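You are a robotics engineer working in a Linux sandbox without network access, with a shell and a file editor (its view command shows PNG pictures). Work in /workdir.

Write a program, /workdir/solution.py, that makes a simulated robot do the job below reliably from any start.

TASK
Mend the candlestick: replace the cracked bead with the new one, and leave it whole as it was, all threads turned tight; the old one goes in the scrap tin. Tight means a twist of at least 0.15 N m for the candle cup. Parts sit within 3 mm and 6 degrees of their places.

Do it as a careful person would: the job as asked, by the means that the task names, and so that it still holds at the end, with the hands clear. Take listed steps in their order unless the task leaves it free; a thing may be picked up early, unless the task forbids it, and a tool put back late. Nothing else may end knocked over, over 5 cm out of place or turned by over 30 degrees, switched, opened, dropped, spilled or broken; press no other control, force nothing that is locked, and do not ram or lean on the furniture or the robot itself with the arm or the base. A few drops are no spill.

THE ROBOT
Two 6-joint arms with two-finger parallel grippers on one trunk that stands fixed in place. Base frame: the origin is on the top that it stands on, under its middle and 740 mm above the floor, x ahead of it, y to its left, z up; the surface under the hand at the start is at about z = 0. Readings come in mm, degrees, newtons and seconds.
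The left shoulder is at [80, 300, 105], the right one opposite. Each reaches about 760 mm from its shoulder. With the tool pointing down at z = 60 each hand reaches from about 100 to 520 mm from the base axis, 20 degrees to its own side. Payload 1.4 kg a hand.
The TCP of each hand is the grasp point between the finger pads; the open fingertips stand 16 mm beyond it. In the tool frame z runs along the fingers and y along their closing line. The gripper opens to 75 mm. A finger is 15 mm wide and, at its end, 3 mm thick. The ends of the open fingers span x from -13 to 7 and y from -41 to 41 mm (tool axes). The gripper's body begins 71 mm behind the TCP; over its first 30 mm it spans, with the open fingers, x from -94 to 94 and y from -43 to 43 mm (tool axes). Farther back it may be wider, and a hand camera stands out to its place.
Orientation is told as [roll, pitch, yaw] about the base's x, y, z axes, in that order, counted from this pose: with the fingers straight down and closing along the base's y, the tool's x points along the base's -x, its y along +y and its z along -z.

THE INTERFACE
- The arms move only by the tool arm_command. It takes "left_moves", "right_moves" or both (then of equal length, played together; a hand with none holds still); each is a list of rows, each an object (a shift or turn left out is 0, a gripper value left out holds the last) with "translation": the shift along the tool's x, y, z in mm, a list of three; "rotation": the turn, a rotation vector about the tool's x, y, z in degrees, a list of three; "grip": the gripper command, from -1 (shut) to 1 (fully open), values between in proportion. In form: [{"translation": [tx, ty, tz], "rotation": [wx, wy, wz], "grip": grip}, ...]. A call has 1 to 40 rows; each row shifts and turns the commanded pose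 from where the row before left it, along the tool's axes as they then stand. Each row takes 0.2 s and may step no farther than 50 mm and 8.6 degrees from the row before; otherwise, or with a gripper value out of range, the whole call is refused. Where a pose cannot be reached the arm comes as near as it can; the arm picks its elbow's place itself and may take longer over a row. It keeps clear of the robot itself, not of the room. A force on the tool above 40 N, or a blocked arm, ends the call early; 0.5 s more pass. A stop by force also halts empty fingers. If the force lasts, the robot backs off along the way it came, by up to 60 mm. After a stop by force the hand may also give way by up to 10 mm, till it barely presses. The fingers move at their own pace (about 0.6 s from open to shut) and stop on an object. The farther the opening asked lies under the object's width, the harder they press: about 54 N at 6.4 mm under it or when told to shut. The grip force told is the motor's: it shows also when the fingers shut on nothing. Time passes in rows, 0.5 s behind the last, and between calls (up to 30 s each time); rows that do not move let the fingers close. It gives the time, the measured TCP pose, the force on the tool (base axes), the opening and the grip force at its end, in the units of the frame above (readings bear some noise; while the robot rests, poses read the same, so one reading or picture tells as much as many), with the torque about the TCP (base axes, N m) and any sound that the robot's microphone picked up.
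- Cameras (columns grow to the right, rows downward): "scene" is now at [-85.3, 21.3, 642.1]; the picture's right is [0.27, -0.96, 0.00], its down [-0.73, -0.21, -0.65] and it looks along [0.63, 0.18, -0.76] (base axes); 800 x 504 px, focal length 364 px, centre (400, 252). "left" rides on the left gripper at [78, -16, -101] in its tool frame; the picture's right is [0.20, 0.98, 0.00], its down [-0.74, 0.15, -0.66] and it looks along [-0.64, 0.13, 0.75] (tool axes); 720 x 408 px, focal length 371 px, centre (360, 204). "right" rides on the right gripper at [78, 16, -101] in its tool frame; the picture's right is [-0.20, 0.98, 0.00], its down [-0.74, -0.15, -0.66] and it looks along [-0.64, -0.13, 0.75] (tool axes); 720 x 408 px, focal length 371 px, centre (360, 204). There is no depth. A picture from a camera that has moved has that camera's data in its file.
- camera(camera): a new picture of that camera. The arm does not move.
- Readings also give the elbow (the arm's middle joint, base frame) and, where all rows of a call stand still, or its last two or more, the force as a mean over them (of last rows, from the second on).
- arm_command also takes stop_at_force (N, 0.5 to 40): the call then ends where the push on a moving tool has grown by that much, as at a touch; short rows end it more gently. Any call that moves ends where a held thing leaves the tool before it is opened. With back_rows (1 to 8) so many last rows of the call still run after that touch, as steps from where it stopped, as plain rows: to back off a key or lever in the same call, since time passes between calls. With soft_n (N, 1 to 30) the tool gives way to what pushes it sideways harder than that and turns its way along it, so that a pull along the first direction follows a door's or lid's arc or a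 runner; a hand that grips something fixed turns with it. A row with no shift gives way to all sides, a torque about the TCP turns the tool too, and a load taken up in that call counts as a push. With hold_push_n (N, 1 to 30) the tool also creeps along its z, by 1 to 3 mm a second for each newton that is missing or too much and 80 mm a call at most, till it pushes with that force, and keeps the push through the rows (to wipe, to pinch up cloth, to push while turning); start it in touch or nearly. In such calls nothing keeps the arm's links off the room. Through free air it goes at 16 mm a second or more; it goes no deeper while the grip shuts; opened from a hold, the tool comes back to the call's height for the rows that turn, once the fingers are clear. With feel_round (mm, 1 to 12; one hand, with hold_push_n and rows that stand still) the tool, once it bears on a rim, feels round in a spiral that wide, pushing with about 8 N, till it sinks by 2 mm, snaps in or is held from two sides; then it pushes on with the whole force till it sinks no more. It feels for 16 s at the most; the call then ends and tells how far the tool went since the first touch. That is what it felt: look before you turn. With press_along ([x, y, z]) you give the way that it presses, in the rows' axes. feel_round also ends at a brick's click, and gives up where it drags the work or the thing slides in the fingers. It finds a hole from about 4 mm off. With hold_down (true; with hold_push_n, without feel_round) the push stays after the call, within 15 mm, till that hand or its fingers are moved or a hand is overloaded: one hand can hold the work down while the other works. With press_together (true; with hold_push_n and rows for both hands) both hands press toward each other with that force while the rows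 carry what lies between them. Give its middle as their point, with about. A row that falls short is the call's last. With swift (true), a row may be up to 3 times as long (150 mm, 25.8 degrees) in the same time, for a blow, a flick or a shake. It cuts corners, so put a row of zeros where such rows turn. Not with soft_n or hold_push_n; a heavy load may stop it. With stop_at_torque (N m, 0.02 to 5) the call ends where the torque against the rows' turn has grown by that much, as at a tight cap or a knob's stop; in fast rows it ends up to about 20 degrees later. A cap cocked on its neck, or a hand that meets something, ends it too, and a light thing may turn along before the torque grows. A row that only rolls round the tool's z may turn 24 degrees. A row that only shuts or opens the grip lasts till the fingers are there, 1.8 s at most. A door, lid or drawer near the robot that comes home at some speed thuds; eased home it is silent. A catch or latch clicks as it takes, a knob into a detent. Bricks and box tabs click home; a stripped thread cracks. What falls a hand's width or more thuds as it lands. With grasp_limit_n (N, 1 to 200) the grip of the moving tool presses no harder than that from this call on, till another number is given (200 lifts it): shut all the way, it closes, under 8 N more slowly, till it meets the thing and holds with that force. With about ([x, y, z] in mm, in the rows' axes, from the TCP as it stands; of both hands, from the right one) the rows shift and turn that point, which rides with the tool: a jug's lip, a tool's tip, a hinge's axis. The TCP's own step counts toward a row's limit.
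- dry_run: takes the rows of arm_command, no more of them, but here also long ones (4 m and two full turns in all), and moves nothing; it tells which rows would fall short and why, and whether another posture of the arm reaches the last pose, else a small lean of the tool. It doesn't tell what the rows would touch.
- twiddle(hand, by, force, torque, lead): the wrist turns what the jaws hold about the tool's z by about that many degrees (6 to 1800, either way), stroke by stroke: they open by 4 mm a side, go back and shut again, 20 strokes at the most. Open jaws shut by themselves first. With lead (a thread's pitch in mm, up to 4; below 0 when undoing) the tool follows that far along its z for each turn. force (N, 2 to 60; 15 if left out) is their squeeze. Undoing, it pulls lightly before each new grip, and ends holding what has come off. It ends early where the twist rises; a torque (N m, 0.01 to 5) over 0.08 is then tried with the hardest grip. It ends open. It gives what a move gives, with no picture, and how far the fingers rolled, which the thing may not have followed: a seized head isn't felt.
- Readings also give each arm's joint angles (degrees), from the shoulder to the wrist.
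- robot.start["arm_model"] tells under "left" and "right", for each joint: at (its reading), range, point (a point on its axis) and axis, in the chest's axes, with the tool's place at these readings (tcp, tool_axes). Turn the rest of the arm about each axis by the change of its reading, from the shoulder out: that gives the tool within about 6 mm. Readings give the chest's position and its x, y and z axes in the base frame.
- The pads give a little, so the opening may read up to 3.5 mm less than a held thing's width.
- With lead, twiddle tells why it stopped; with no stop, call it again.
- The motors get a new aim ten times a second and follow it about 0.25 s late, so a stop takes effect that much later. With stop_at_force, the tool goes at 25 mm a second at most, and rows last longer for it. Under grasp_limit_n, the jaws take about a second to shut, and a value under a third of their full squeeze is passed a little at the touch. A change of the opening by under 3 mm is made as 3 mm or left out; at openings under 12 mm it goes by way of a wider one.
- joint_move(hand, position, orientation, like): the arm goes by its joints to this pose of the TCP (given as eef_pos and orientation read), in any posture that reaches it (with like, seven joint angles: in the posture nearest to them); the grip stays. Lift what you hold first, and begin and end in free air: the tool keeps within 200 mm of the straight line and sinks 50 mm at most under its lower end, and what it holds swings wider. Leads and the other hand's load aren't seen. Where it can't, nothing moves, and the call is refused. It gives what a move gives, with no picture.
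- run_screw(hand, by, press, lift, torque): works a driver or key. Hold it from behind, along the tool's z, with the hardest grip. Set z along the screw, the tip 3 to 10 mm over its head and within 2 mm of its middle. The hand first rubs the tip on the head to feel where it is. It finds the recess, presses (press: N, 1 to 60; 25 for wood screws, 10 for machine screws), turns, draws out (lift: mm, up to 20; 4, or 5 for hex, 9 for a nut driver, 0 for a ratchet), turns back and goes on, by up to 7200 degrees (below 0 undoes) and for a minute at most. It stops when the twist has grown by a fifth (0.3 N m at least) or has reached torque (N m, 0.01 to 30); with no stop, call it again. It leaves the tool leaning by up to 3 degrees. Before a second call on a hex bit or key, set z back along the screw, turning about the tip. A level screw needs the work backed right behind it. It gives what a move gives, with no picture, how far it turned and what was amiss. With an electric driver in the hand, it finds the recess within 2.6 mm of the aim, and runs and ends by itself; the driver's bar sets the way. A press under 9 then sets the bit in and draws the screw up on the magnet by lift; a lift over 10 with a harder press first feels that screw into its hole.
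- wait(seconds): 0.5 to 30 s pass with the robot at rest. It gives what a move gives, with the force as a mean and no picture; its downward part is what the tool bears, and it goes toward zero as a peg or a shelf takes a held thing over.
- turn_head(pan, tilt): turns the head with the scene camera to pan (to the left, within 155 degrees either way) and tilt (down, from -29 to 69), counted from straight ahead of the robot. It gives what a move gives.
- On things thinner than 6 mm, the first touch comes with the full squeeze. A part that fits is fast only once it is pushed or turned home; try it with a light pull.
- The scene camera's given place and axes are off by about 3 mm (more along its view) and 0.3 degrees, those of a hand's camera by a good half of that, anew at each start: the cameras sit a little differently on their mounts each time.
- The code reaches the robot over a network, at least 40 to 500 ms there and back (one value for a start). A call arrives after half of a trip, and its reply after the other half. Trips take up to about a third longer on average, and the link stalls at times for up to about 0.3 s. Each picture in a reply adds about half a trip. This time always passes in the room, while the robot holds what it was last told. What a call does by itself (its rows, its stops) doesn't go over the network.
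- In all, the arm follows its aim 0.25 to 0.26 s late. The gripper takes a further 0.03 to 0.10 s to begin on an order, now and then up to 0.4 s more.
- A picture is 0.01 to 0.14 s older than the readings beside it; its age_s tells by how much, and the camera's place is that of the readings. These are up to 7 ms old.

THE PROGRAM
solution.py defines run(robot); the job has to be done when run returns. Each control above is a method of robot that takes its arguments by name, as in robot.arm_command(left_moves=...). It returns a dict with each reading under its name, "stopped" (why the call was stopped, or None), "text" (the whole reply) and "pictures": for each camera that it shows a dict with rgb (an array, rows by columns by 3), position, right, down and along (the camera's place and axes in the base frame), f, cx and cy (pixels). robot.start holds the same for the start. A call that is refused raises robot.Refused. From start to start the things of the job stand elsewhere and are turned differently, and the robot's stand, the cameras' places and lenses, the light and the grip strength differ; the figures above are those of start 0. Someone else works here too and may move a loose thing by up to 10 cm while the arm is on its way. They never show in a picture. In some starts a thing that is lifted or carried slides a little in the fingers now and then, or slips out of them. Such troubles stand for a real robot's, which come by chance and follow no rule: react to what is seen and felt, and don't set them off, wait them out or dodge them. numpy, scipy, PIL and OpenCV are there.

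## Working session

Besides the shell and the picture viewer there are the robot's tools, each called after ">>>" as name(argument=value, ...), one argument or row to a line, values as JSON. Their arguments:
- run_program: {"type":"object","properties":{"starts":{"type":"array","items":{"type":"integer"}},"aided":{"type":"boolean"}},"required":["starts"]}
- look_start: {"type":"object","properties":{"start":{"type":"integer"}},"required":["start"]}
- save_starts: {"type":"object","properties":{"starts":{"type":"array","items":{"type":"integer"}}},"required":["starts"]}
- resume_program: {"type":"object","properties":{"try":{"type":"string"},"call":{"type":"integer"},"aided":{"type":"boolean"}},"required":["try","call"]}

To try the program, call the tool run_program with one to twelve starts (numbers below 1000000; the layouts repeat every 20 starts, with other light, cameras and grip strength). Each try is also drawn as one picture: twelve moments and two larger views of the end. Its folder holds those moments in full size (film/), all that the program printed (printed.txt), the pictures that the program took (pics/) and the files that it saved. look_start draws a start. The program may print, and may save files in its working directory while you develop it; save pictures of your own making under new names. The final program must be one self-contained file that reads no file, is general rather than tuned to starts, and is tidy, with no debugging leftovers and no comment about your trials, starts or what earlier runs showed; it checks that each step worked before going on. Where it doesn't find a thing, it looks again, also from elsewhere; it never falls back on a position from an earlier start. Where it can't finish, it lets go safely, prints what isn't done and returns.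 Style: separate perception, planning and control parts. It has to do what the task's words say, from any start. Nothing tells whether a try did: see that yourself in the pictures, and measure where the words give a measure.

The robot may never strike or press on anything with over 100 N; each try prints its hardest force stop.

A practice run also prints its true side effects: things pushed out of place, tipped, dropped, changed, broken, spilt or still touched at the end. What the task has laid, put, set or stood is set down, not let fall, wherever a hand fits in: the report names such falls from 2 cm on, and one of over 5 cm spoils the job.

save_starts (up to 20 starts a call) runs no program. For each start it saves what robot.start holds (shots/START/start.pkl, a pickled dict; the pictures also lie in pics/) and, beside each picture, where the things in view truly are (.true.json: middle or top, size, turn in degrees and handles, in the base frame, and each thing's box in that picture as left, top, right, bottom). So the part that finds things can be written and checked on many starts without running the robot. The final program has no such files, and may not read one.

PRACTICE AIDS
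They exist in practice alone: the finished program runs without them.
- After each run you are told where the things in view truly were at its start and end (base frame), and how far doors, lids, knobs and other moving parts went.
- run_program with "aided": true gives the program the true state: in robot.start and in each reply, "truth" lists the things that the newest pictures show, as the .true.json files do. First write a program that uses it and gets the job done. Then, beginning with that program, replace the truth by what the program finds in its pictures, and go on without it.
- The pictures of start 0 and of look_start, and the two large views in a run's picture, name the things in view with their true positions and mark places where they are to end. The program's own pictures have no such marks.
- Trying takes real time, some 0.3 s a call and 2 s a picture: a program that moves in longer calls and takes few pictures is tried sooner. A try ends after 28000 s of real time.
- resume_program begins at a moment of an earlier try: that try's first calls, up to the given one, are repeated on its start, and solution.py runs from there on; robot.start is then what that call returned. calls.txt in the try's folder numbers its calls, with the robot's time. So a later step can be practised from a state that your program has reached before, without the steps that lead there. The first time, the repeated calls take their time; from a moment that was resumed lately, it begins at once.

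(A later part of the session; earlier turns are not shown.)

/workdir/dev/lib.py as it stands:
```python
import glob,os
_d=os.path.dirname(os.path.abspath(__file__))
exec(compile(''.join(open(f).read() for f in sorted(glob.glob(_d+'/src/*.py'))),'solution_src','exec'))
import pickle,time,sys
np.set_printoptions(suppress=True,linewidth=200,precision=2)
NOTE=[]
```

```bash
cd /workdir/dev; wc -l src/*.py; grep -n "NOTE" src/*.py exp/harness.py lib.py; cat mk.sh; cat exp/harness.py; cat exp/drops.py
```

```text
   193 src/10_geometry.py
   120 src/15_parts.py
   294 src/20_calibration.py
   131 src/30_outlines.py
   256 src/40_things.py
   402 src/50_planning.py
   169 src/60_arm.py
   294 src/70_scout.py
   451 src/80_job.py
  2310 total
src/70_scout.py:112:        NOTE[:] = [round(likeness(part, loose[part], edges, floor), 2)]
src/70_scout.py:212:        NOTE[:] = [round(best[0], 2), round(score, 2)]
lib.py:6:NOTE=[]
#!/bin/bash
cd /workdir/dev; python - "$@" <<'P'
import sys,glob
open('../solution.py','w').write('\n\n'.join(open(f).read() for f in sorted(glob.glob('src/*.py')))+''.join(open(f).read() for f in sys.argv[1:]))
P


# ---- development harness
import pickle, time, sys, traceback, functools
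np.set_printoptions(suppress=True, linewidth=220, precision=1)
REC = {'fits': [], 'states': {}, 'views': []}
RESUME = None
import builtins
LOG = open('log.txt', 'w')
def print(*a, **k):
    t = ' '.join(str(x) for x in a).replace('; the commanded pose is now the measured one', '').replace('array', ''); LOG.write(t + '\n'); LOG.flush()
    if not t.startswith((' ', '[')) or t.startswith('   >> MOVED'): builtins.print(SPY.n, t[-500:])
#RESUME#
PARTS = {p.name: p for p in AS_FOUND + [NEW_BEAD]}
TRUE = {'lower collar': 'silver collar', 'upper collar': 'silver collar', 'baluster': 'silver baluster', 'red bead': 'jasper bead'}
class Spy:
    def __init__(s, robot): s.r = robot; s.start = robot.start; s.Refused = robot.Refused; s.n = 0; s.pics = 0; s.t = 0; s.seen = {}; s.tw = 0; s.tws = []; s.feel = None; s.tcps = [robot.start['left_eef_pos'], robot.start['right_eef_pos']]
    def __getattr__(s, name):
        def call(**kw):
            r = getattr(s.r, name)(**kw); s.n += 1; s.t = r.get('time', s.t)
            if r.get('stopped') or r.get('sound'): print('   !!', s.n, s.t, r.get('stopped'), r.get('sound'), 'twist', r['left_wrist_torque'][2], 'w', r['left_grip_width'], r['right_grip_width'], 'yaw', r['left_orientation'][2])
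            if 'left the tool' in (r.get('stopped') or ''):
                h = [TRUE.get(a.held.name, a.held.name) for a in MENDER.arms if a.held]; print('SLIP', h, r['left_eef_pos'], [(t['centre'], t['tilt']) for t in r.get('truth') or [] if t['name'] in h])
            if 'out of reach' in r.get('text', ''): print('   !! REACH', s.n, [l for l in r['text'].split(chr(10)) if 'out of reach' in l], r['left_eef_pos'], r['right_eef_pos'])
            for t in r.get('truth') or []:
                if t['name'] == 'candlestick foot':
                    old = s.seen.setdefault('f', t['centre'])
                    if apart(old, t['centre']) > 1.5 or t['tilt'] > 1: print('   >> foot', s.n, old, t['centre'], t['tilt']); s.seen['f'] = t['centre']
            s.truth = r.get('truth') or []
            if name == 'arm_command': s.tws.append(r['left_wrist_torque'][2])
            if len(kw.get('left_moves') or []) > 5 and r['left_grip_width'] < 45: s.tw = r['left_wrist_torque'][2]
            if getattr(s, 'feel', None) is not None and name == 'arm_command':
                ts = {t['name']: t for t in s.truth if 'centre' in t}; a = MENDER.left; c, ft = max([t for t in s.truth if a.held and t['name'] == TRUE.get(a.held.name, a.held.name)], key=lambda t: t['centre'][2], default=None), ts.get('candlestick foot')
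                P = a.model.true_pose(a.model.solve(read_tool_pose(r, 'left')))
                print('   feel', (P - s.feel)[:3, 3], 'goal', (a.goal_pose - s.feel)[:2, 3], r['left_wrist_force'], c and ft and (np.subtract(c['centre'], ft['centre']) - (0, 0, 85 + a.held.height / 2), c['tilt'], ft['tilt']))
            if name == 'camera':
                s.pics += 1
                for p in r['pictures'].values(): p['n'] = s.pics; p['truth'] = r.get('truth') or []
            tcps = [r.get(k + '_eef_pos') for k in ('left', 'right')] if 'left_eef_pos' in r else s.tcps
            held = [TRUE.get(a.held.name, a.held.name) for a in MENDER.arms if a.held] if 'MENDER' in globals() else []
            for t in s.truth:
                if 'centre' not in t or t['name'] in ('silver collar', 'stick tin'): continue
                old, was = s.seen.get(t['name'], (t['centre'], None))
                near = t['name'] in held or min(np.linalg.norm(np.subtract(p, t['centre'])) for p in tcps + s.tcps) < 70
                if np.linalg.norm(np.subtract(old, t['centre'])) > 8 and not near and not was and not (t['centre'][2] > 40 and 'foot' not in t['name']): print('   >> MOVED', t['name'], old, t['centre'], t.get('tilt'))
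                s.seen[t['name']] = (t['centre'], near)
            s.tcps = tcps
            return r
        return call
_vi = View.__init__
def _view_init(s, picture, pose=None):
    _vi(s, picture, pose); s.n = picture.get('n'); s.truth = picture.get('truth', [])
    if pose is not None: REC['views'].append((s.n, s.pose, s.focal, s.centre, None, s.truth))
View.__init__ = _view_init
def _log(who, profile, pose, edges, P, sc, reach, tilt):
    foot = profile[-1, 1] > 100
    mid = apply(P, [0, 0, (85 if foot else profile[-1, 1] / 2)])
    ts = [t for e in edges for t in e.view.truth if 'centre' in t and foot == ('foot' in t['name']) and t['name'] not in ('black bead pad', 'scrap tin')]
    t = min(ts, key=lambda t: np.linalg.norm(mid - t['centre'])) if ts else None
    d = inverse(pose) @ P
    if who != 'find_rod' or reach[0] < 6: print(f"   {who} #{[e.view.n for e in edges]} {sc:.2f} at {P[:3,3]} d {P[:3,3]-pose[:3,3]}", t and f"| {t['name']} err {mid - t['centre']} t{t.get('tilt')} y{t.get('yaw')}")
    REC['fits'].append(dict(who=who, profile=profile, guess=pose, pose=P, score=sc, truth=t, reach=reach, tilt=tilt,
        arms=[(a.pose, a.opening, a.held and a.held.name, a.hold) for a in MENDER.arms], threaded=[p.name for p in MENDER.layout.threaded],
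        views=[(e.view.n, e.view.pose, e.view.focal, e.view.centre, np.packbits(e.hidden), e.view.truth) for e in edges]))
_fit, _sight, _lying, _changed = fit_outline, sight, find_lying, changed_places
def fit_outline(profile, pose, edges, reach, *a, **kw):
    tilt = 0; P, sc = _fit(profile, pose, edges, reach, *a, **kw); who = sys._getframe(1).f_code.co_name
    if 'finest' not in kw and not a: _log(who, profile, pose, edges, P, sc, reach, tilt)
    return P, sc
def sight(profile, pose, edges, reach, **kw):
    tilt = 0; P, sc = _sight(profile, pose, edges, reach, **kw); _log(sys._getframe(1).f_code.co_name, profile, pose, [edges], P, sc, reach, tilt)
    return P, sc
def find_lying(part, middle, edges, floor):
    t0 = time.process_time(); P, sc = _lying(part, middle, edges, floor)
    _log(f'lying {part.name} tilt {tilt_of(P):.0f} h {heading_of(P[:3, 2]):.0f} ({time.process_time() - t0:.1f}s)', part.profile, part.posed(middle), edges, P, sc, (0,), part.name)
    return P, sc
def changed_places(before, edges, pad):
    r = _changed(before, edges, pad); print('   changed', before.view.n, edges.view.n, [p[:2].round() for p in r[:14]]); return r
_box = fit_box
def fit_box(box, near, edges):
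    b = _box(box, near, edges); t = [t for t in edges.view.truth if t['name'] == ('scrap tin' if box is TIN else 'black bead pad')]
    print('   box', b.size, b.place, b.heading, t and ((b.place - t[0]['centre'])[:2], (b.heading - t[0]['yaw'] + 45) % (180 if box is TIN else 90) - 45)); return b
def _plain(x):
    if isinstance(x, Part): return ('PART', x.name)
    if isinstance(x, Box): return ('BOX', vars(x))
    if isinstance(x, list): return [_plain(v) for v in x]
    if isinstance(x, dict): return {_plain(k): _plain(v) for k, v in x.items()}
    return copy.deepcopy(x)
def _rich(x):
    if isinstance(x, tuple) and x[:1] == ('PART',): return PARTS[x[1]]
    if isinstance(x, tuple) and x[:1] == ('BOX',): return Box(**x[1])
    if isinstance(x, list): return [_rich(v) for v in x]
    if isinstance(x, dict): return {_rich(k): _rich(v) for k, v in x.items()}
    return x
def _holders(M):
    c = M.scout.calibration
    return dict(M=M, S=M.scout, lay=M.layout, T=M.layout.tabletop, L=M.left, R=M.right, KL=M.left.model, KR=M.right.model, scene=c.scene, C=c)
def _snapshot(M):
    ok = (np.ndarray, bool, int, float, type(None), Part, Box, np.floating, np.bool_)
    def good(v): return isinstance(v, ok) or (isinstance(v, list) and all(map(good, v))) or (isinstance(v, dict) and all(isinstance(k, (Part, str)) for k in v) and all(map(good, v.values())))
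    return {n: {k: _plain(v) for k, v in vars(o).items() if good(v) and k not in ('rgb', 'points', 'reply')} for n, o in _holders(M).items()}
def _trace(cls, names):
    for n in names:
        def wrap(f, n=n):
            @functools.wraps(f)
            def g(s, *a, **k):
                if n == 'next_step':
                    if s.calibrated: REC['states'][SPY.n] = _snapshot(s)
                    if s.scout.first_views: REC['first'] = [(vars(e.view), e.hidden, e.taken) for e in s.scout.first_views]
                    return f(s, *a, **k)
                n0 = SPY.n
                if n not in ('locate_at_tip', '_close_on', '_regrip_cup'): print(f"[{SPY.n} {SPY.t:.0f}s] {n}", *[getattr(x, 'name', None) or getattr(x, 'side', '') for x in a], *[x.held.name for x in a if getattr(x, 'held', None)], flush=True)
                if n == '_feel_for_hole': SPY.feel = a[1]
                try: r = f(s, *a, **k)
                finally: SPY.feel = None
                if n == '_feel_for_hole': print('   passes', SPY.n - n0 - 1, (a[0].pose - a[1])[:3, 3])
                if n == '_close_on': print('   width', a[0].opening - 2 * a[1].radius)
                if n == 'locate_at_tip':
                    ts = [t for t in SPY.truth if 'centre' in t]; foot = [t for t in ts if 'foot' in t['name']]; h = max([t for t in ts if t['name'] == TRUE.get(a[0].held.name, a[0].held.name)], key=lambda t: t['centre'][2], default=None)
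                    print('   offset', r[1][:3, 3] - r[0] - 170 * UP, foot and h and ('true', np.subtract(h['centre'], foot[0]['centre'])[:2], h['centre'][2] - a[0].held.height / 2 - 170, h['tilt']), 'hold', apply(inverse(a[0].pose) @ r[1], a[0].held.grip_height * UP))
                if n == '_regrip_cup':
                    ts = {t['name']: t for t in SPY.truth if 'centre' in t}; c, ft = ts.get('candle cup'), ts.get('candlestick foot')
                    print('   cup', round(s.layout.cup_turns, 2), c and (c['yaw'], c['centre'][2]), ft and ft['yaw'], c and ft and (c['yaw'] - ft['yaw'] + 180) % 360 - 180, 'twist', SPY.tw)
                if n == '_release_cup':
                    ts = {t['name']: t for t in SPY.truth if 'centre' in t}; c, ft = ts.get('candle cup'), ts.get('candlestick foot')
                    print('CUP', round(s.layout.cup_turns, 2), c and ft and (c['yaw'] - ft['yaw'] + 180) % 360 - 180, 'from', REC.get('rel0'))
                if n == '_regrip_cup' and s.layout.cup_turns == 4: REC['rel0'] = c and ft and (c['yaw'] - ft['yaw'] + 180) % 360 - 180
                if n in ('finds_on_rod', 'finds_in_tin'): print('   ->', r)
                if n == '_turn_home': print('   home', r, SPY.n - n0 - 3, SPY.tws[-(SPY.n - n0 - 3):])
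                if n == 'calibrate': c = s.calibration; print('  ', c.errors, c.leaflet[:3, 3])
                return r
            return g
        if hasattr(cls, n): setattr(cls, n, wrap(getattr(cls, n)))
_trace(Mender, [n for n in vars(Mender) if callable(getattr(Mender, n)) and n[0] != '_'] + ['_feel_for_hole', '_hold_foot', '_close_on', '_regrip_cup', '_release_cup', '_turn_home'])
_trace(Scout, ['calibrate', 'survey', '_search_stick', '_search_new_bead', 'find_on_table', 'finds_on_rod', 'finds_in_tin', 'locate_at_tip'])
def run(robot):
    global SPY, MENDER; SPY = Spy(robot); t0 = time.process_time()
    try:
        if RESUME:
            old = pickle.load(open(f'/workdir/runs/{RESUME[0]}/log.pkl', 'rb')); SPY.start = {**old['start'], **{k: v for k, v in robot.start.items() if k != 'pictures'}}; SPY.n = RESUME[1]
            REC['start'] = old['start']; MENDER = M = Mender(SPY)
            M.scout.calibration = Calibration({a.side: a.model for a in M.arms}, SPY.start['pictures']['scene'])
            for n, o in _holders(M).items(): vars(o).update(_rich(old['states'][RESUME[1]][n]))
            M.scout.first_views = []
            for d, h, t in old.get('first', []): v = View.__new__(View); vars(v).update(d); M.scout.first_views.append(Edges(v, h, t))
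            (RESUME[2] if len(RESUME) > 2 else Mender.mend)(M)
        else:
            REC['start'] = {k: v for k, v in robot.start.items()}; MENDER = Mender(SPY); MENDER.mend()
    except Exception: print('CRASH ' + traceback.format_exc()[-900:])
    print('END', SPY.n, SPY.t, SPY.pics, 'cpu', round(time.process_time() - t0)); pickle.dump(REC, open('log.pkl', 'wb'))


# ---- practice only: let the held part fall in the middle of some carries
_send = Arm._send
DROP = dict(n=0, at=None, rng=None, last=None)
def _dropping_send(s, commands, opening=None, **options):
    if DROP['rng'] is None:
        DROP['rng'] = np.random.default_rng(int(abs(SPY.start['left_eef_pos'][0]) * 1000 + abs(SPY.start['pictures']['scene']['f']) * 100) + DROP.get('salt', 0))
        DROP['at'] = sorted(DROP['rng'].choice(15, DROP.get('count', 3), replace=False))
    names = [sys._getframe(k).f_code.co_name for k in range(1, 6)]
    if s.held and 'go' in names and names[4] != 'rest' and 'rest' not in names and len(commands) > 5 and s.hold is not DROP['last']:
        DROP['last'] = s.hold; DROP['n'] += 1
        if DROP['n'] - 1 in DROP['at']:
            k = int(DROP['rng'].integers(2, len(commands) - 1)); goal = commands[k]
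            rows = []
            _send(s, commands[:k], opening, **options)
            w = s.opening; s._call([{'grip': s._grip_value(w + 8)}]); s._call([{'grip': s._grip_value(w - 10)}])
            name = TRUE.get(s.held.name, s.held.name); r = SPY.camera(camera='scene')
            print('DROP', s.held.name, s.pose[:3, 3].round(), [(t['centre'], t['tilt']) for t in r.get('truth') or [] if t['name'] == name])
            s.held = None; s._start_afresh(); raise Trouble('dropped')
    return _send(s, commands, opening, **options)
Arm._send = _dropping_send
```

```bash
cd /workdir/dev; cat src/80_job.py
```

```text
# ======================================================================================
# Control, part 3: the job.
# ======================================================================================


class Mender:
    """Takes the candlestick down to its cracked bead and builds it up again with the new one."""

    SQUEEZE = 30.0                                # N
    CLEAR_OF_ROD = ROD_TOP + 22
    SNUG, TIGHT = 0.12, 0.3                       # N m; the latter with the joints' friction, of about 0.07
    MOST_STEPS, MOST_TROUBLES = 120, 16

    def __init__(self, robot):
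        self.robot, self.scout = robot, Scout(robot)
        self.left, self.right = self.arms = self.scout.arms
        self.layout, self.plan, self.go = self.scout.layout, self.scout.plan, self.scout.go
        self.calibrated = self.surveyed = self.scrapped = self.tight = self.done = False
        self.mishap = None                        # where the working hand was at the last trouble
        self.taken_from = {}                      # for each part, the places from which it has been picked up
        self.grip_spoilt = False                  # the held part may have been twisted in the jaws

    def mend(self):
        troubles, troubled = 0, False
        for _ in range(self.MOST_STEPS):
            try:
                if troubled:
                    self.recover()
                self.next_step()
                troubled = False
            except (Trouble, self.robot.Refused) as trouble:
                print(f"Trouble: {trouble}.")
                troubles, troubled = troubles + 1, True
            if self.done or troubles == self.MOST_TROUBLES:
                break
        if self.done:
            print("The candlestick is mended, and the cracked bead is in the scrap tin.")
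        else:
            self.give_up()

    def next_step(self):
        threaded, loose = self.layout.threaded, self.layout.loose
        wanted = None if OLD_BEAD in threaded or CUP in threaded else MENDED[len(threaded)]
        holder = next((arm for arm in self.arms if arm.held), None)
        missing = [part for part in [*MENDED, *[OLD_BEAD] * (not self.scrapped)] if part not in [*threaded, *loose]]
        if not self.calibrated:
            self.scout.calibrate()
            self.calibrated = True
        elif not self.surveyed:
            self.scout.survey()
            self.surveyed = True
        elif holder and holder.held is OLD_BEAD:
            self.put_in_tin(holder)
        elif holder and holder.held is wanted and self._held_fit_for_rod(holder):
            self.thread_on(holder)
        elif holder:
            self.park(holder)
        elif missing:
            self.find(missing[0])
        elif threaded == AS_FOUND:
            self.unscrew_cup()
        elif OLD_BEAD in threaded:
            self.take_from_rod()
        elif not self.scrapped:
            self.take_from_table(OLD_BEAD)
        elif wanted:
            self.take_from_table(wanted)
        elif not self.tight:
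            self.tighten_cup()
        else:
            self.inspect()

    def recover(self):
        """Brings both hands out into the open, and looks again at the candlestick."""
        self.mishap = min((arm.pose[:3, 3] for arm in self.arms), key=lambda place: place[2])
        for arm in sorted(self.arms, key=lambda arm: arm.way_out is not None):
            self._withdraw(arm)
        if self.surveyed:
            self.scout.check_stack()

    def find(self, part):
        if part is OLD_BEAD and self.scout.finds_in_tin():
            self.scrapped = True
        elif self.scout.finds_on_rod(part):
            self.layout.threaded.append(part)
        else:
            self.scout.find_on_table(part, self.mishap)
            self._pick_up(part)

    def inspect(self):
        self.scout.check_stack()
        for arm in self.arms:
            self.scout.rest(arm)
        self.scrapped = self.scout.finds_in_tin()
        for arm in self.arms:
            self.scout.rest(arm)
        self.tight = self.layout.threaded == MENDED
        self.done = self.tight and self.scrapped
        if not self.done:
            raise Trouble("the last look shows that the job is not complete")

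    def give_up(self):
        """Sets down what is held, takes the hands away and tells what is left to do."""
        for arm, step in itertools.product(self.arms, (self._withdraw, self.park, self._withdraw)):
            with contextlib.suppress(Trouble, self.robot.Refused):
                if arm.held or step == self._withdraw:
                    step(arm)
        undone = [f"the {part.name} is not on the rod" for part in MENDED if part not in self.layout.threaded]
        undone += ["the cracked bead is not in the scrap tin"] * (not self.scrapped)
        undone += ["the candle cup has not been turned tight"] * (not self.tight)
        print("Not done:", "; ".join(undone or ["the last look at the work"]) + ".")

    def _withdraw(self, arm):
        way_out, arm.way_out = arm.way_out, None
        if arm.held and not arm.still_holds():
            arm.held = None
        if way_out is not None:
            if not arm.held and arm.opening > 10:
                arm.set_jaws(arm.opening + 25)
            arm.push(way_out, 8)
        self.scout.rest(arm)

    # ---- taking and letting go

    def take_from_rod(self):
        layout = self.layout
        part, count = layout.threaded[-1], len(layout.threaded) - 1
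        for less, arm in itertools.product((0, 3, 6), self._arms_for(part)):
            self.scout.rest(arm.other)
            hold = planned_hold(part, part.lean - less)
            heading = self._heading_at_rod(arm, part, hold, layout.seat(count))
            if heading is not None:
                break
        else:
            raise Trouble(f"the hands have no room at the {part.name}")
        if arm is self.right:
            self.scout.locate_stick(arm)
            self.scout.rest(self.left)
        self.go(arm, off_rod(carrying(hold, layout.seat(count), heading)), jaw_opening(part, hold))
        self.scout.confirm_top(arm)
        self._grasp(arm, part, make_pose(layout.seat(count), rot(2, heading)), hold)
        self._lift_off_rod(arm, heading, 4)

    def take_from_table(self, part):
        self.scout.locate_part(part)
        self._pick_up(part)

    def _pick_up(self, part):
        loose, grips = self.layout.loose, {}
        if part is OLD_BEAD:
            loose[part] = part.posed(part.middle(loose[part]))
        for arm in self._arms_for(part):
            self.scout.rest(arm.other)
            grips[arm] = self.plan[arm].table_grip(part)
            if grips[arm][0] > -40:
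                break
        arm = max(grips, key=lambda arm: grips[arm][0])
        _, heading, hold = grips[arm]
        if hold is None:
            raise Trouble(f"the hands have no room at the {part.name}")
        tilt, turn = as_gripped(part, loose[part], heading)

        def taken():
            return part.posed(part.middle(loose[part]), tilt, heading + turn)

        self.scout.rest(arm.other)
        self.go(arm, off_table(taken() @ inverse(hold)), jaw_opening(part, hold))
        self.scout.confirm_part(arm, part)
        self._grasp(arm, part, taken(), hold)
        self.taken_from.setdefault(part, []).append(part.middle(loose[part]))
        self.grip_spoilt = tilt_of(loose.pop(part)) > 15
        arm.way_out = lifted(arm.goal_pose)
        self.scout.leads = []
        self._leave(arm, 6)
        self._check_grip(arm)

    def park(self, arm):
        part = arm.held
        pose = self.plan[arm].parking_pose(part, arm.hold, self.taken_from.get(part, []))
        if pose is None:
            raise Trouble(f"there is no place to put the {part.name}")
        tool = pose @ inverse(arm.hold)
        self.go(arm, lifted(tool))
        self._set_down(arm, tool, jaw_opening(part, arm.hold))
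        upright = tilt_of(pose) < 15
        self.layout.loose[part] = make_pose(at_height(pose[:3, 3], 0)) if upright else pose
        self._leave(arm)
        if upright:
            self.scout.confirm_part(arm, part)

    def put_in_tin(self, arm):
        tin, hold = self.layout.tin, planned_hold(arm.held, 25)
        place = tin.place + (tin.floor + 1) * UP

        def poses_for(heading):
            return way_between(carrying(hold, place, heading), backed_off(carrying(hold, place, heading), 40, 55))

        heading = self.plan[arm].best_heading(place, poses_for, jaw_opening(arm.held, hold), ["table", tin])
        if heading is None:
            self.park(arm)
            return
        self.go(arm, poses_for(heading)[-1])
        if not shows_tin(self.scout.edges(arm.look()), place):
            self.scout.locate_tin()
            raise Trouble("the scrap tin is not where it was")
        self._set_down(arm, carrying(hold, place, heading), arm.opening + 12)
        self._leave(arm)
        self.scout.rest(arm)
        self.scrapped = self.scout.finds_in_tin()
        if not self.scrapped:
            raise Trouble("the cracked bead is not seen in the scrap tin")

    def thread_on(self, arm):
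        part, layout, watcher = arm.held, self.layout, arm.other
        lowest = stack_height(layout.threaded) + part.slide
        heading = self._heading_at_rod(arm, part, arm.hold, layout.stick + lowest * UP, watched=True)
        if heading is None:
            raise Trouble("the hands have no room at the candlestick")

        def over_foot(height):
            return carrying(arm.hold, layout.stick + height * UP, heading)

        self.go(arm, over_foot(self.CLEAR_OF_ROD))
        watch = self.plan[watcher].watch_pose(over_foot(ROD_TOP - 12))
        if watch is None:
            raise Trouble(f"the {watcher.side} hand has no room to watch the rod")
        self.go(watcher, watch, watcher.FULL_OPENING)
        self._check_grip(arm)
        arm.way_out = arm.goal_pose
        for _ in range(4):
            arm.line(over_foot(ROD_TOP + 10), 4)
            layout.stick, pose = self.scout.locate_at_tip(arm, reach=13)
            arm.hold = inverse(arm.pose) @ pose
            if apart(pose[:3, 3], layout.stick) < 4.5:
                break
        arm.line(over_foot(ROD_TOP + 3), 2)
        arm.settle(0.8)
        self.grip_spoilt = True
        self._feel_for_hole(arm, over_foot(ROD_TOP))
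        arm.push(over_foot(max(ROD_TOP - 12, lowest - 2)), 2)
        stick, pose = self.scout.locate_at_tip(arm, reach=5)
        if apart(pose[:3, 3], stick) > 8 or pose[2, 3] - stick[2] > ROD_TOP - 2:
            raise Trouble(f"the {part.name} did not find the rod")
        self.scout.rest(watcher)
        arm.push(over_foot(lowest - 2), 4)
        self._check_grip(arm)
        if arm.pose[2, 3] > over_foot(stack_height(layout.threaded) + 16)[2, 3]:
            raise Trouble(f"the {part.name} did not go down the rod")
        layout.threaded.append(part)
        layout.cup_turns = THREAD_TURNS
        self._let_go(arm, off_rod, jaw_opening(part, arm.hold))
        self._leave(arm)
        self.scout.confirm_top(arm)

    def _feel_for_hole(self, arm, on_tip):
        """Rubs the held part lightly to and fro over the rod's tip until it sinks on to the rod."""
        arm.follow([shifted(on_tip, -z * UP) for z in (-1, 0, 1, 1, 1, 1)], press=[0, 0, 0, 1, 2.5, 4])
        angle, lag = heading_of(arm.pose[:3, 3] - on_tip[:3, 3]), 1.0
        sunk, sinking = (-2.5, 2.8) if arm.held is CUP else (-7, 4.5)
        for count, turn in enumerate([180, 160, 140, 170, 120] * 3):
            height = arm.pose[2, 3] - on_tip[2, 3]
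            if apart(arm.pose[:3, 3], on_tip[:3, 3]) > 9:
                break
            if height < sunk:
                return
            sunk = max(sunk, height - sinking)
            angle, radius = angle + turn, 2.8 + count / 10
            arm.push(shifted(on_tip, (radius + lag) * ahead(angle) + min(height, 0) * UP), 2.5, press=4)
            lag = np.clip(lag + 0.6 * (radius - (arm.pose - on_tip)[:3, 3] @ ahead(angle)), 0, 4.5)
        raise Trouble(f"the {arm.held.name} did not find the rod")

    def _held_fit_for_rod(self, arm):
        """Whether the fingers lean from the part's axis about as they must at the rod."""
        return abs(upright_lean(arm.hold) - arm.held.lean) < 8 and not self.grip_spoilt

    def _arms_for(self, part):
        """The hands in the order in which they are tried; the right one is at the tin's side."""
        return self.arms[::-1] if part is OLD_BEAD else self.arms

    def _heading_at_rod(self, arm, part, hold, seat, watched=False):
        def poses_for(heading):
            seated = carrying(hold, seat, heading)
            return [*way_between(seated, off_rod(seated)), carrying(hold, at_height(seat, self.CLEAR_OF_ROD), heading)]

        def blindness(heading):
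            watch = self.plan[arm.other].watch_pose(carrying(hold, at_height(seat, ROD_TOP - 12), heading))
            return 50 if watch is None else 80 * max(-ahead(heading_of(watch[:3, 2])) @ ahead(heading) - 0.6, 0)

        return self.plan[arm].best_heading(seat, poses_for, jaw_opening(part, hold), ["stack"],
                                           drawback=blindness if watched else None)

    def _grasp(self, arm, part, part_pose, hold):
        pose, arm.way_out = part_pose @ inverse(hold), arm.goal_pose
        away = arm.goal_pose[:3, 3] - pose[:3, 3]
        away -= pose[:3, 1] * (away @ pose[:3, 1])
        arm.line(shifted(pose, 0.6 * away))
        arm.line(shifted(pose, 0.2 * away))
        arm.line(pose, 3)
        arm.settle(1.2)
        self._close_on(arm, part, part_pose)

    def _close_on(self, arm, part, part_pose):
        hold = inverse(arm.pose) @ part_pose
        self._squeeze(arm, part, jaw_span(part, hold), self.SQUEEZE)
        hold[1, 3] -= part.middle(hold)[1]
        arm.held, arm.hold, self.grip_spoilt = part, hold, False

    def _squeeze(self, arm, part, span, force):
        """The jaws are not told to shut all the way, lest they seize the rod if the part slips out."""
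        arm.set_jaws(span - 11, force)
        if not arm.grips(span):
            raise Trouble(f"the jaws missed the {part.name}")

    def _check_grip(self, arm):
        if not arm.still_holds():
            raise Trouble(f"the {arm.held.name} slipped out of the jaws")

    def _lift_off_rod(self, arm, heading, step):
        self.layout.threaded.pop()
        arm.way_out = carrying(arm.hold, self.layout.stick + self.CLEAR_OF_ROD * UP, heading)
        self._leave(arm, step)
        self._check_grip(arm)

    def _set_down(self, arm, pose, opening):
        arm.way_out = arm.goal_pose
        arm.line(shifted(pose, 10 * UP), 7)
        self._check_grip(arm)
        for height in range(3, -8, -2):
            arm.push(shifted(pose, height * UP), 1.5)
            if arm.pose[2, 3] > arm.goal_pose[2, 3] + 2.5:
                break
        self._let_go(arm, off_table, opening)

    def _let_go(self, arm, stand_off, opening):
        arm.set_jaws(opening)
        arm.held, arm.way_out = None, stand_off(arm.goal_pose)

    def _leave(self, arm, step=8):
        arm.push(arm.way_out, step)
        arm.way_out = None

    # ---- the cup's thread

    def unscrew_cup(self):
        arm, layout = self.left, self.layout
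        self._hold_foot(14)
        first, last = self._reach_for_cup()
        for _ in range(round(3 * THREAD_TURNS * 360 / (last - first))):
            self._regrip_cup(first, self.SQUEEZE)
            layout.cup_turns += (last - first) / 360
            arm.follow(blend(arm.goal_pose, layout.cup_grip(last), 10, 7))
            if layout.cup_turns > THREAD_TURNS + 0.16 and self._cup_comes_off(last):
                self._lift_off_rod(arm, last, 2)
                self._release_foot()
                return
        raise Trouble("the candle cup does not come off")

    def _cup_comes_off(self, heading):
        """Tries the cup with a light pull, and is left holding it if it follows."""
        arm, pose = self.left, self.left.goal_pose
        self._close_on(arm, CUP, make_pose(self.layout.seat(len(MENDED) - 1), rot(2, heading)))
        arm.held = None
        arm.push(shifted(pose, 12 * UP), 2)
        if arm.pose[2, 3] > pose[2, 3] + 6:
            arm.held = CUP
        else:
            arm.push(pose, 3)
        return arm.held is CUP

    def tighten_cup(self):
        arm, layout = self.left, self.layout
        self.scout.rest(self.right)
        self.scout.locate_stick(arm)
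        self._hold_foot(20)
        first, last = self._reach_for_cup()
        for _ in range(round(1.5 * THREAD_TURNS * 360 / (last - first))):
            self._regrip_cup(last, 200)
            stopped = arm.turn_against(blend(arm.goal_pose, layout.cup_grip(first), 10, 6), 4, self.SNUG)
            layout.cup_turns -= (last - heading_of(arm.pose[:3, 2])) / 360
            if stopped:
                self.right.bear_down(20)
            if (stopped or arm.twist > self.TIGHT - 0.05) and self._turn_home(first, last):
                self.tight = True
                self._release_cup()
                self._release_foot()
                return
        raise Trouble("the candle cup does not get tight")

    def _turn_home(self, first, last, step=4):
        """Turns the cup on in small steps until the mean twist of the last ones tells that it is tight."""
        self._regrip_cup(last, 200)
        twists = []
        for turned in np.arange(step, last - first, step):
            self.left.follow([self.layout.cup_grip(last - turned)], press=4)
            self.layout.cup_turns -= step / 360
            twists.append(self.left.twist)
            if turned >= 20 and np.mean(twists[-4:]) > self.TIGHT - 0.0015 * max(turned - 40, 0):
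                return True
        return False

    def _reach_for_cup(self):
        """Brings the open jaws round the cup, and gives the first and last heading of a stroke."""
        arm, stroke = self.left, self.plan[self.left].stroke()
        if stroke is None:
            raise Trouble("the hand has no room to turn the candle cup")
        middle = np.mean(stroke)
        self.go(arm, off_rod(self.layout.cup_grip(middle)), 55)
        self.scout.confirm_top(arm)
        arm.way_out = arm.goal_pose
        arm.line(self.layout.cup_grip(middle), 6)
        return stroke

    def _regrip_cup(self, heading, force):
        self.left.set_jaws(50)
        self.left.move(blend(self.left.goal_pose, self.layout.cup_grip(heading), 10, 7.5))
        self._squeeze(self.left, CUP, 2 * CUP.radius, force)

    def _release_cup(self):
        arm = self.left
        arm.set_jaws(50)
        arm.move(blend(arm.goal_pose, self.layout.cup_grip(heading_of(arm.way_out[:3, 2])), 10, 7.5))
        self._leave(arm)

    def _hold_foot(self, force):
        arm = self.right
        self.scout.rest(self.left)
        stick = self.layout.stick
        heading = self.plan[arm].best_heading(
            stick, lambda h: [foot_press(stick, h, 24, 40), foot_press(stick, h, 75, 80)], 0, ["stack"],
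            offsets=range(-20, 61, 10), usual=30)
        if heading is None:
            raise Trouble("the right hand has no room at the foot")
        self.go(arm, foot_press(stick, heading, 75, 80), 0)
        stick, _ = self.scout.confirm_stick(arm, depth=12)
        arm.way_out = arm.goal_pose
        arm.line(foot_press(stick, heading, 32, 42))
        arm.line(foot_press(stick, heading, 24, 28), 4)
        arm.settle(1.2)
        arm.push(foot_press(stick, heading), 3)
        arm.bear_down(force)

    def _release_foot(self):
        arm = self.right
        arm.follow([arm.goal_pose] * 4, press=[10, 6, 3, 0])
        arm.push(backed_off(arm.goal_pose, 5, 15), 5)
        self._leave(arm)
        self.scout.rest(arm)


def run(robot):
    Mender(robot).mend()
```

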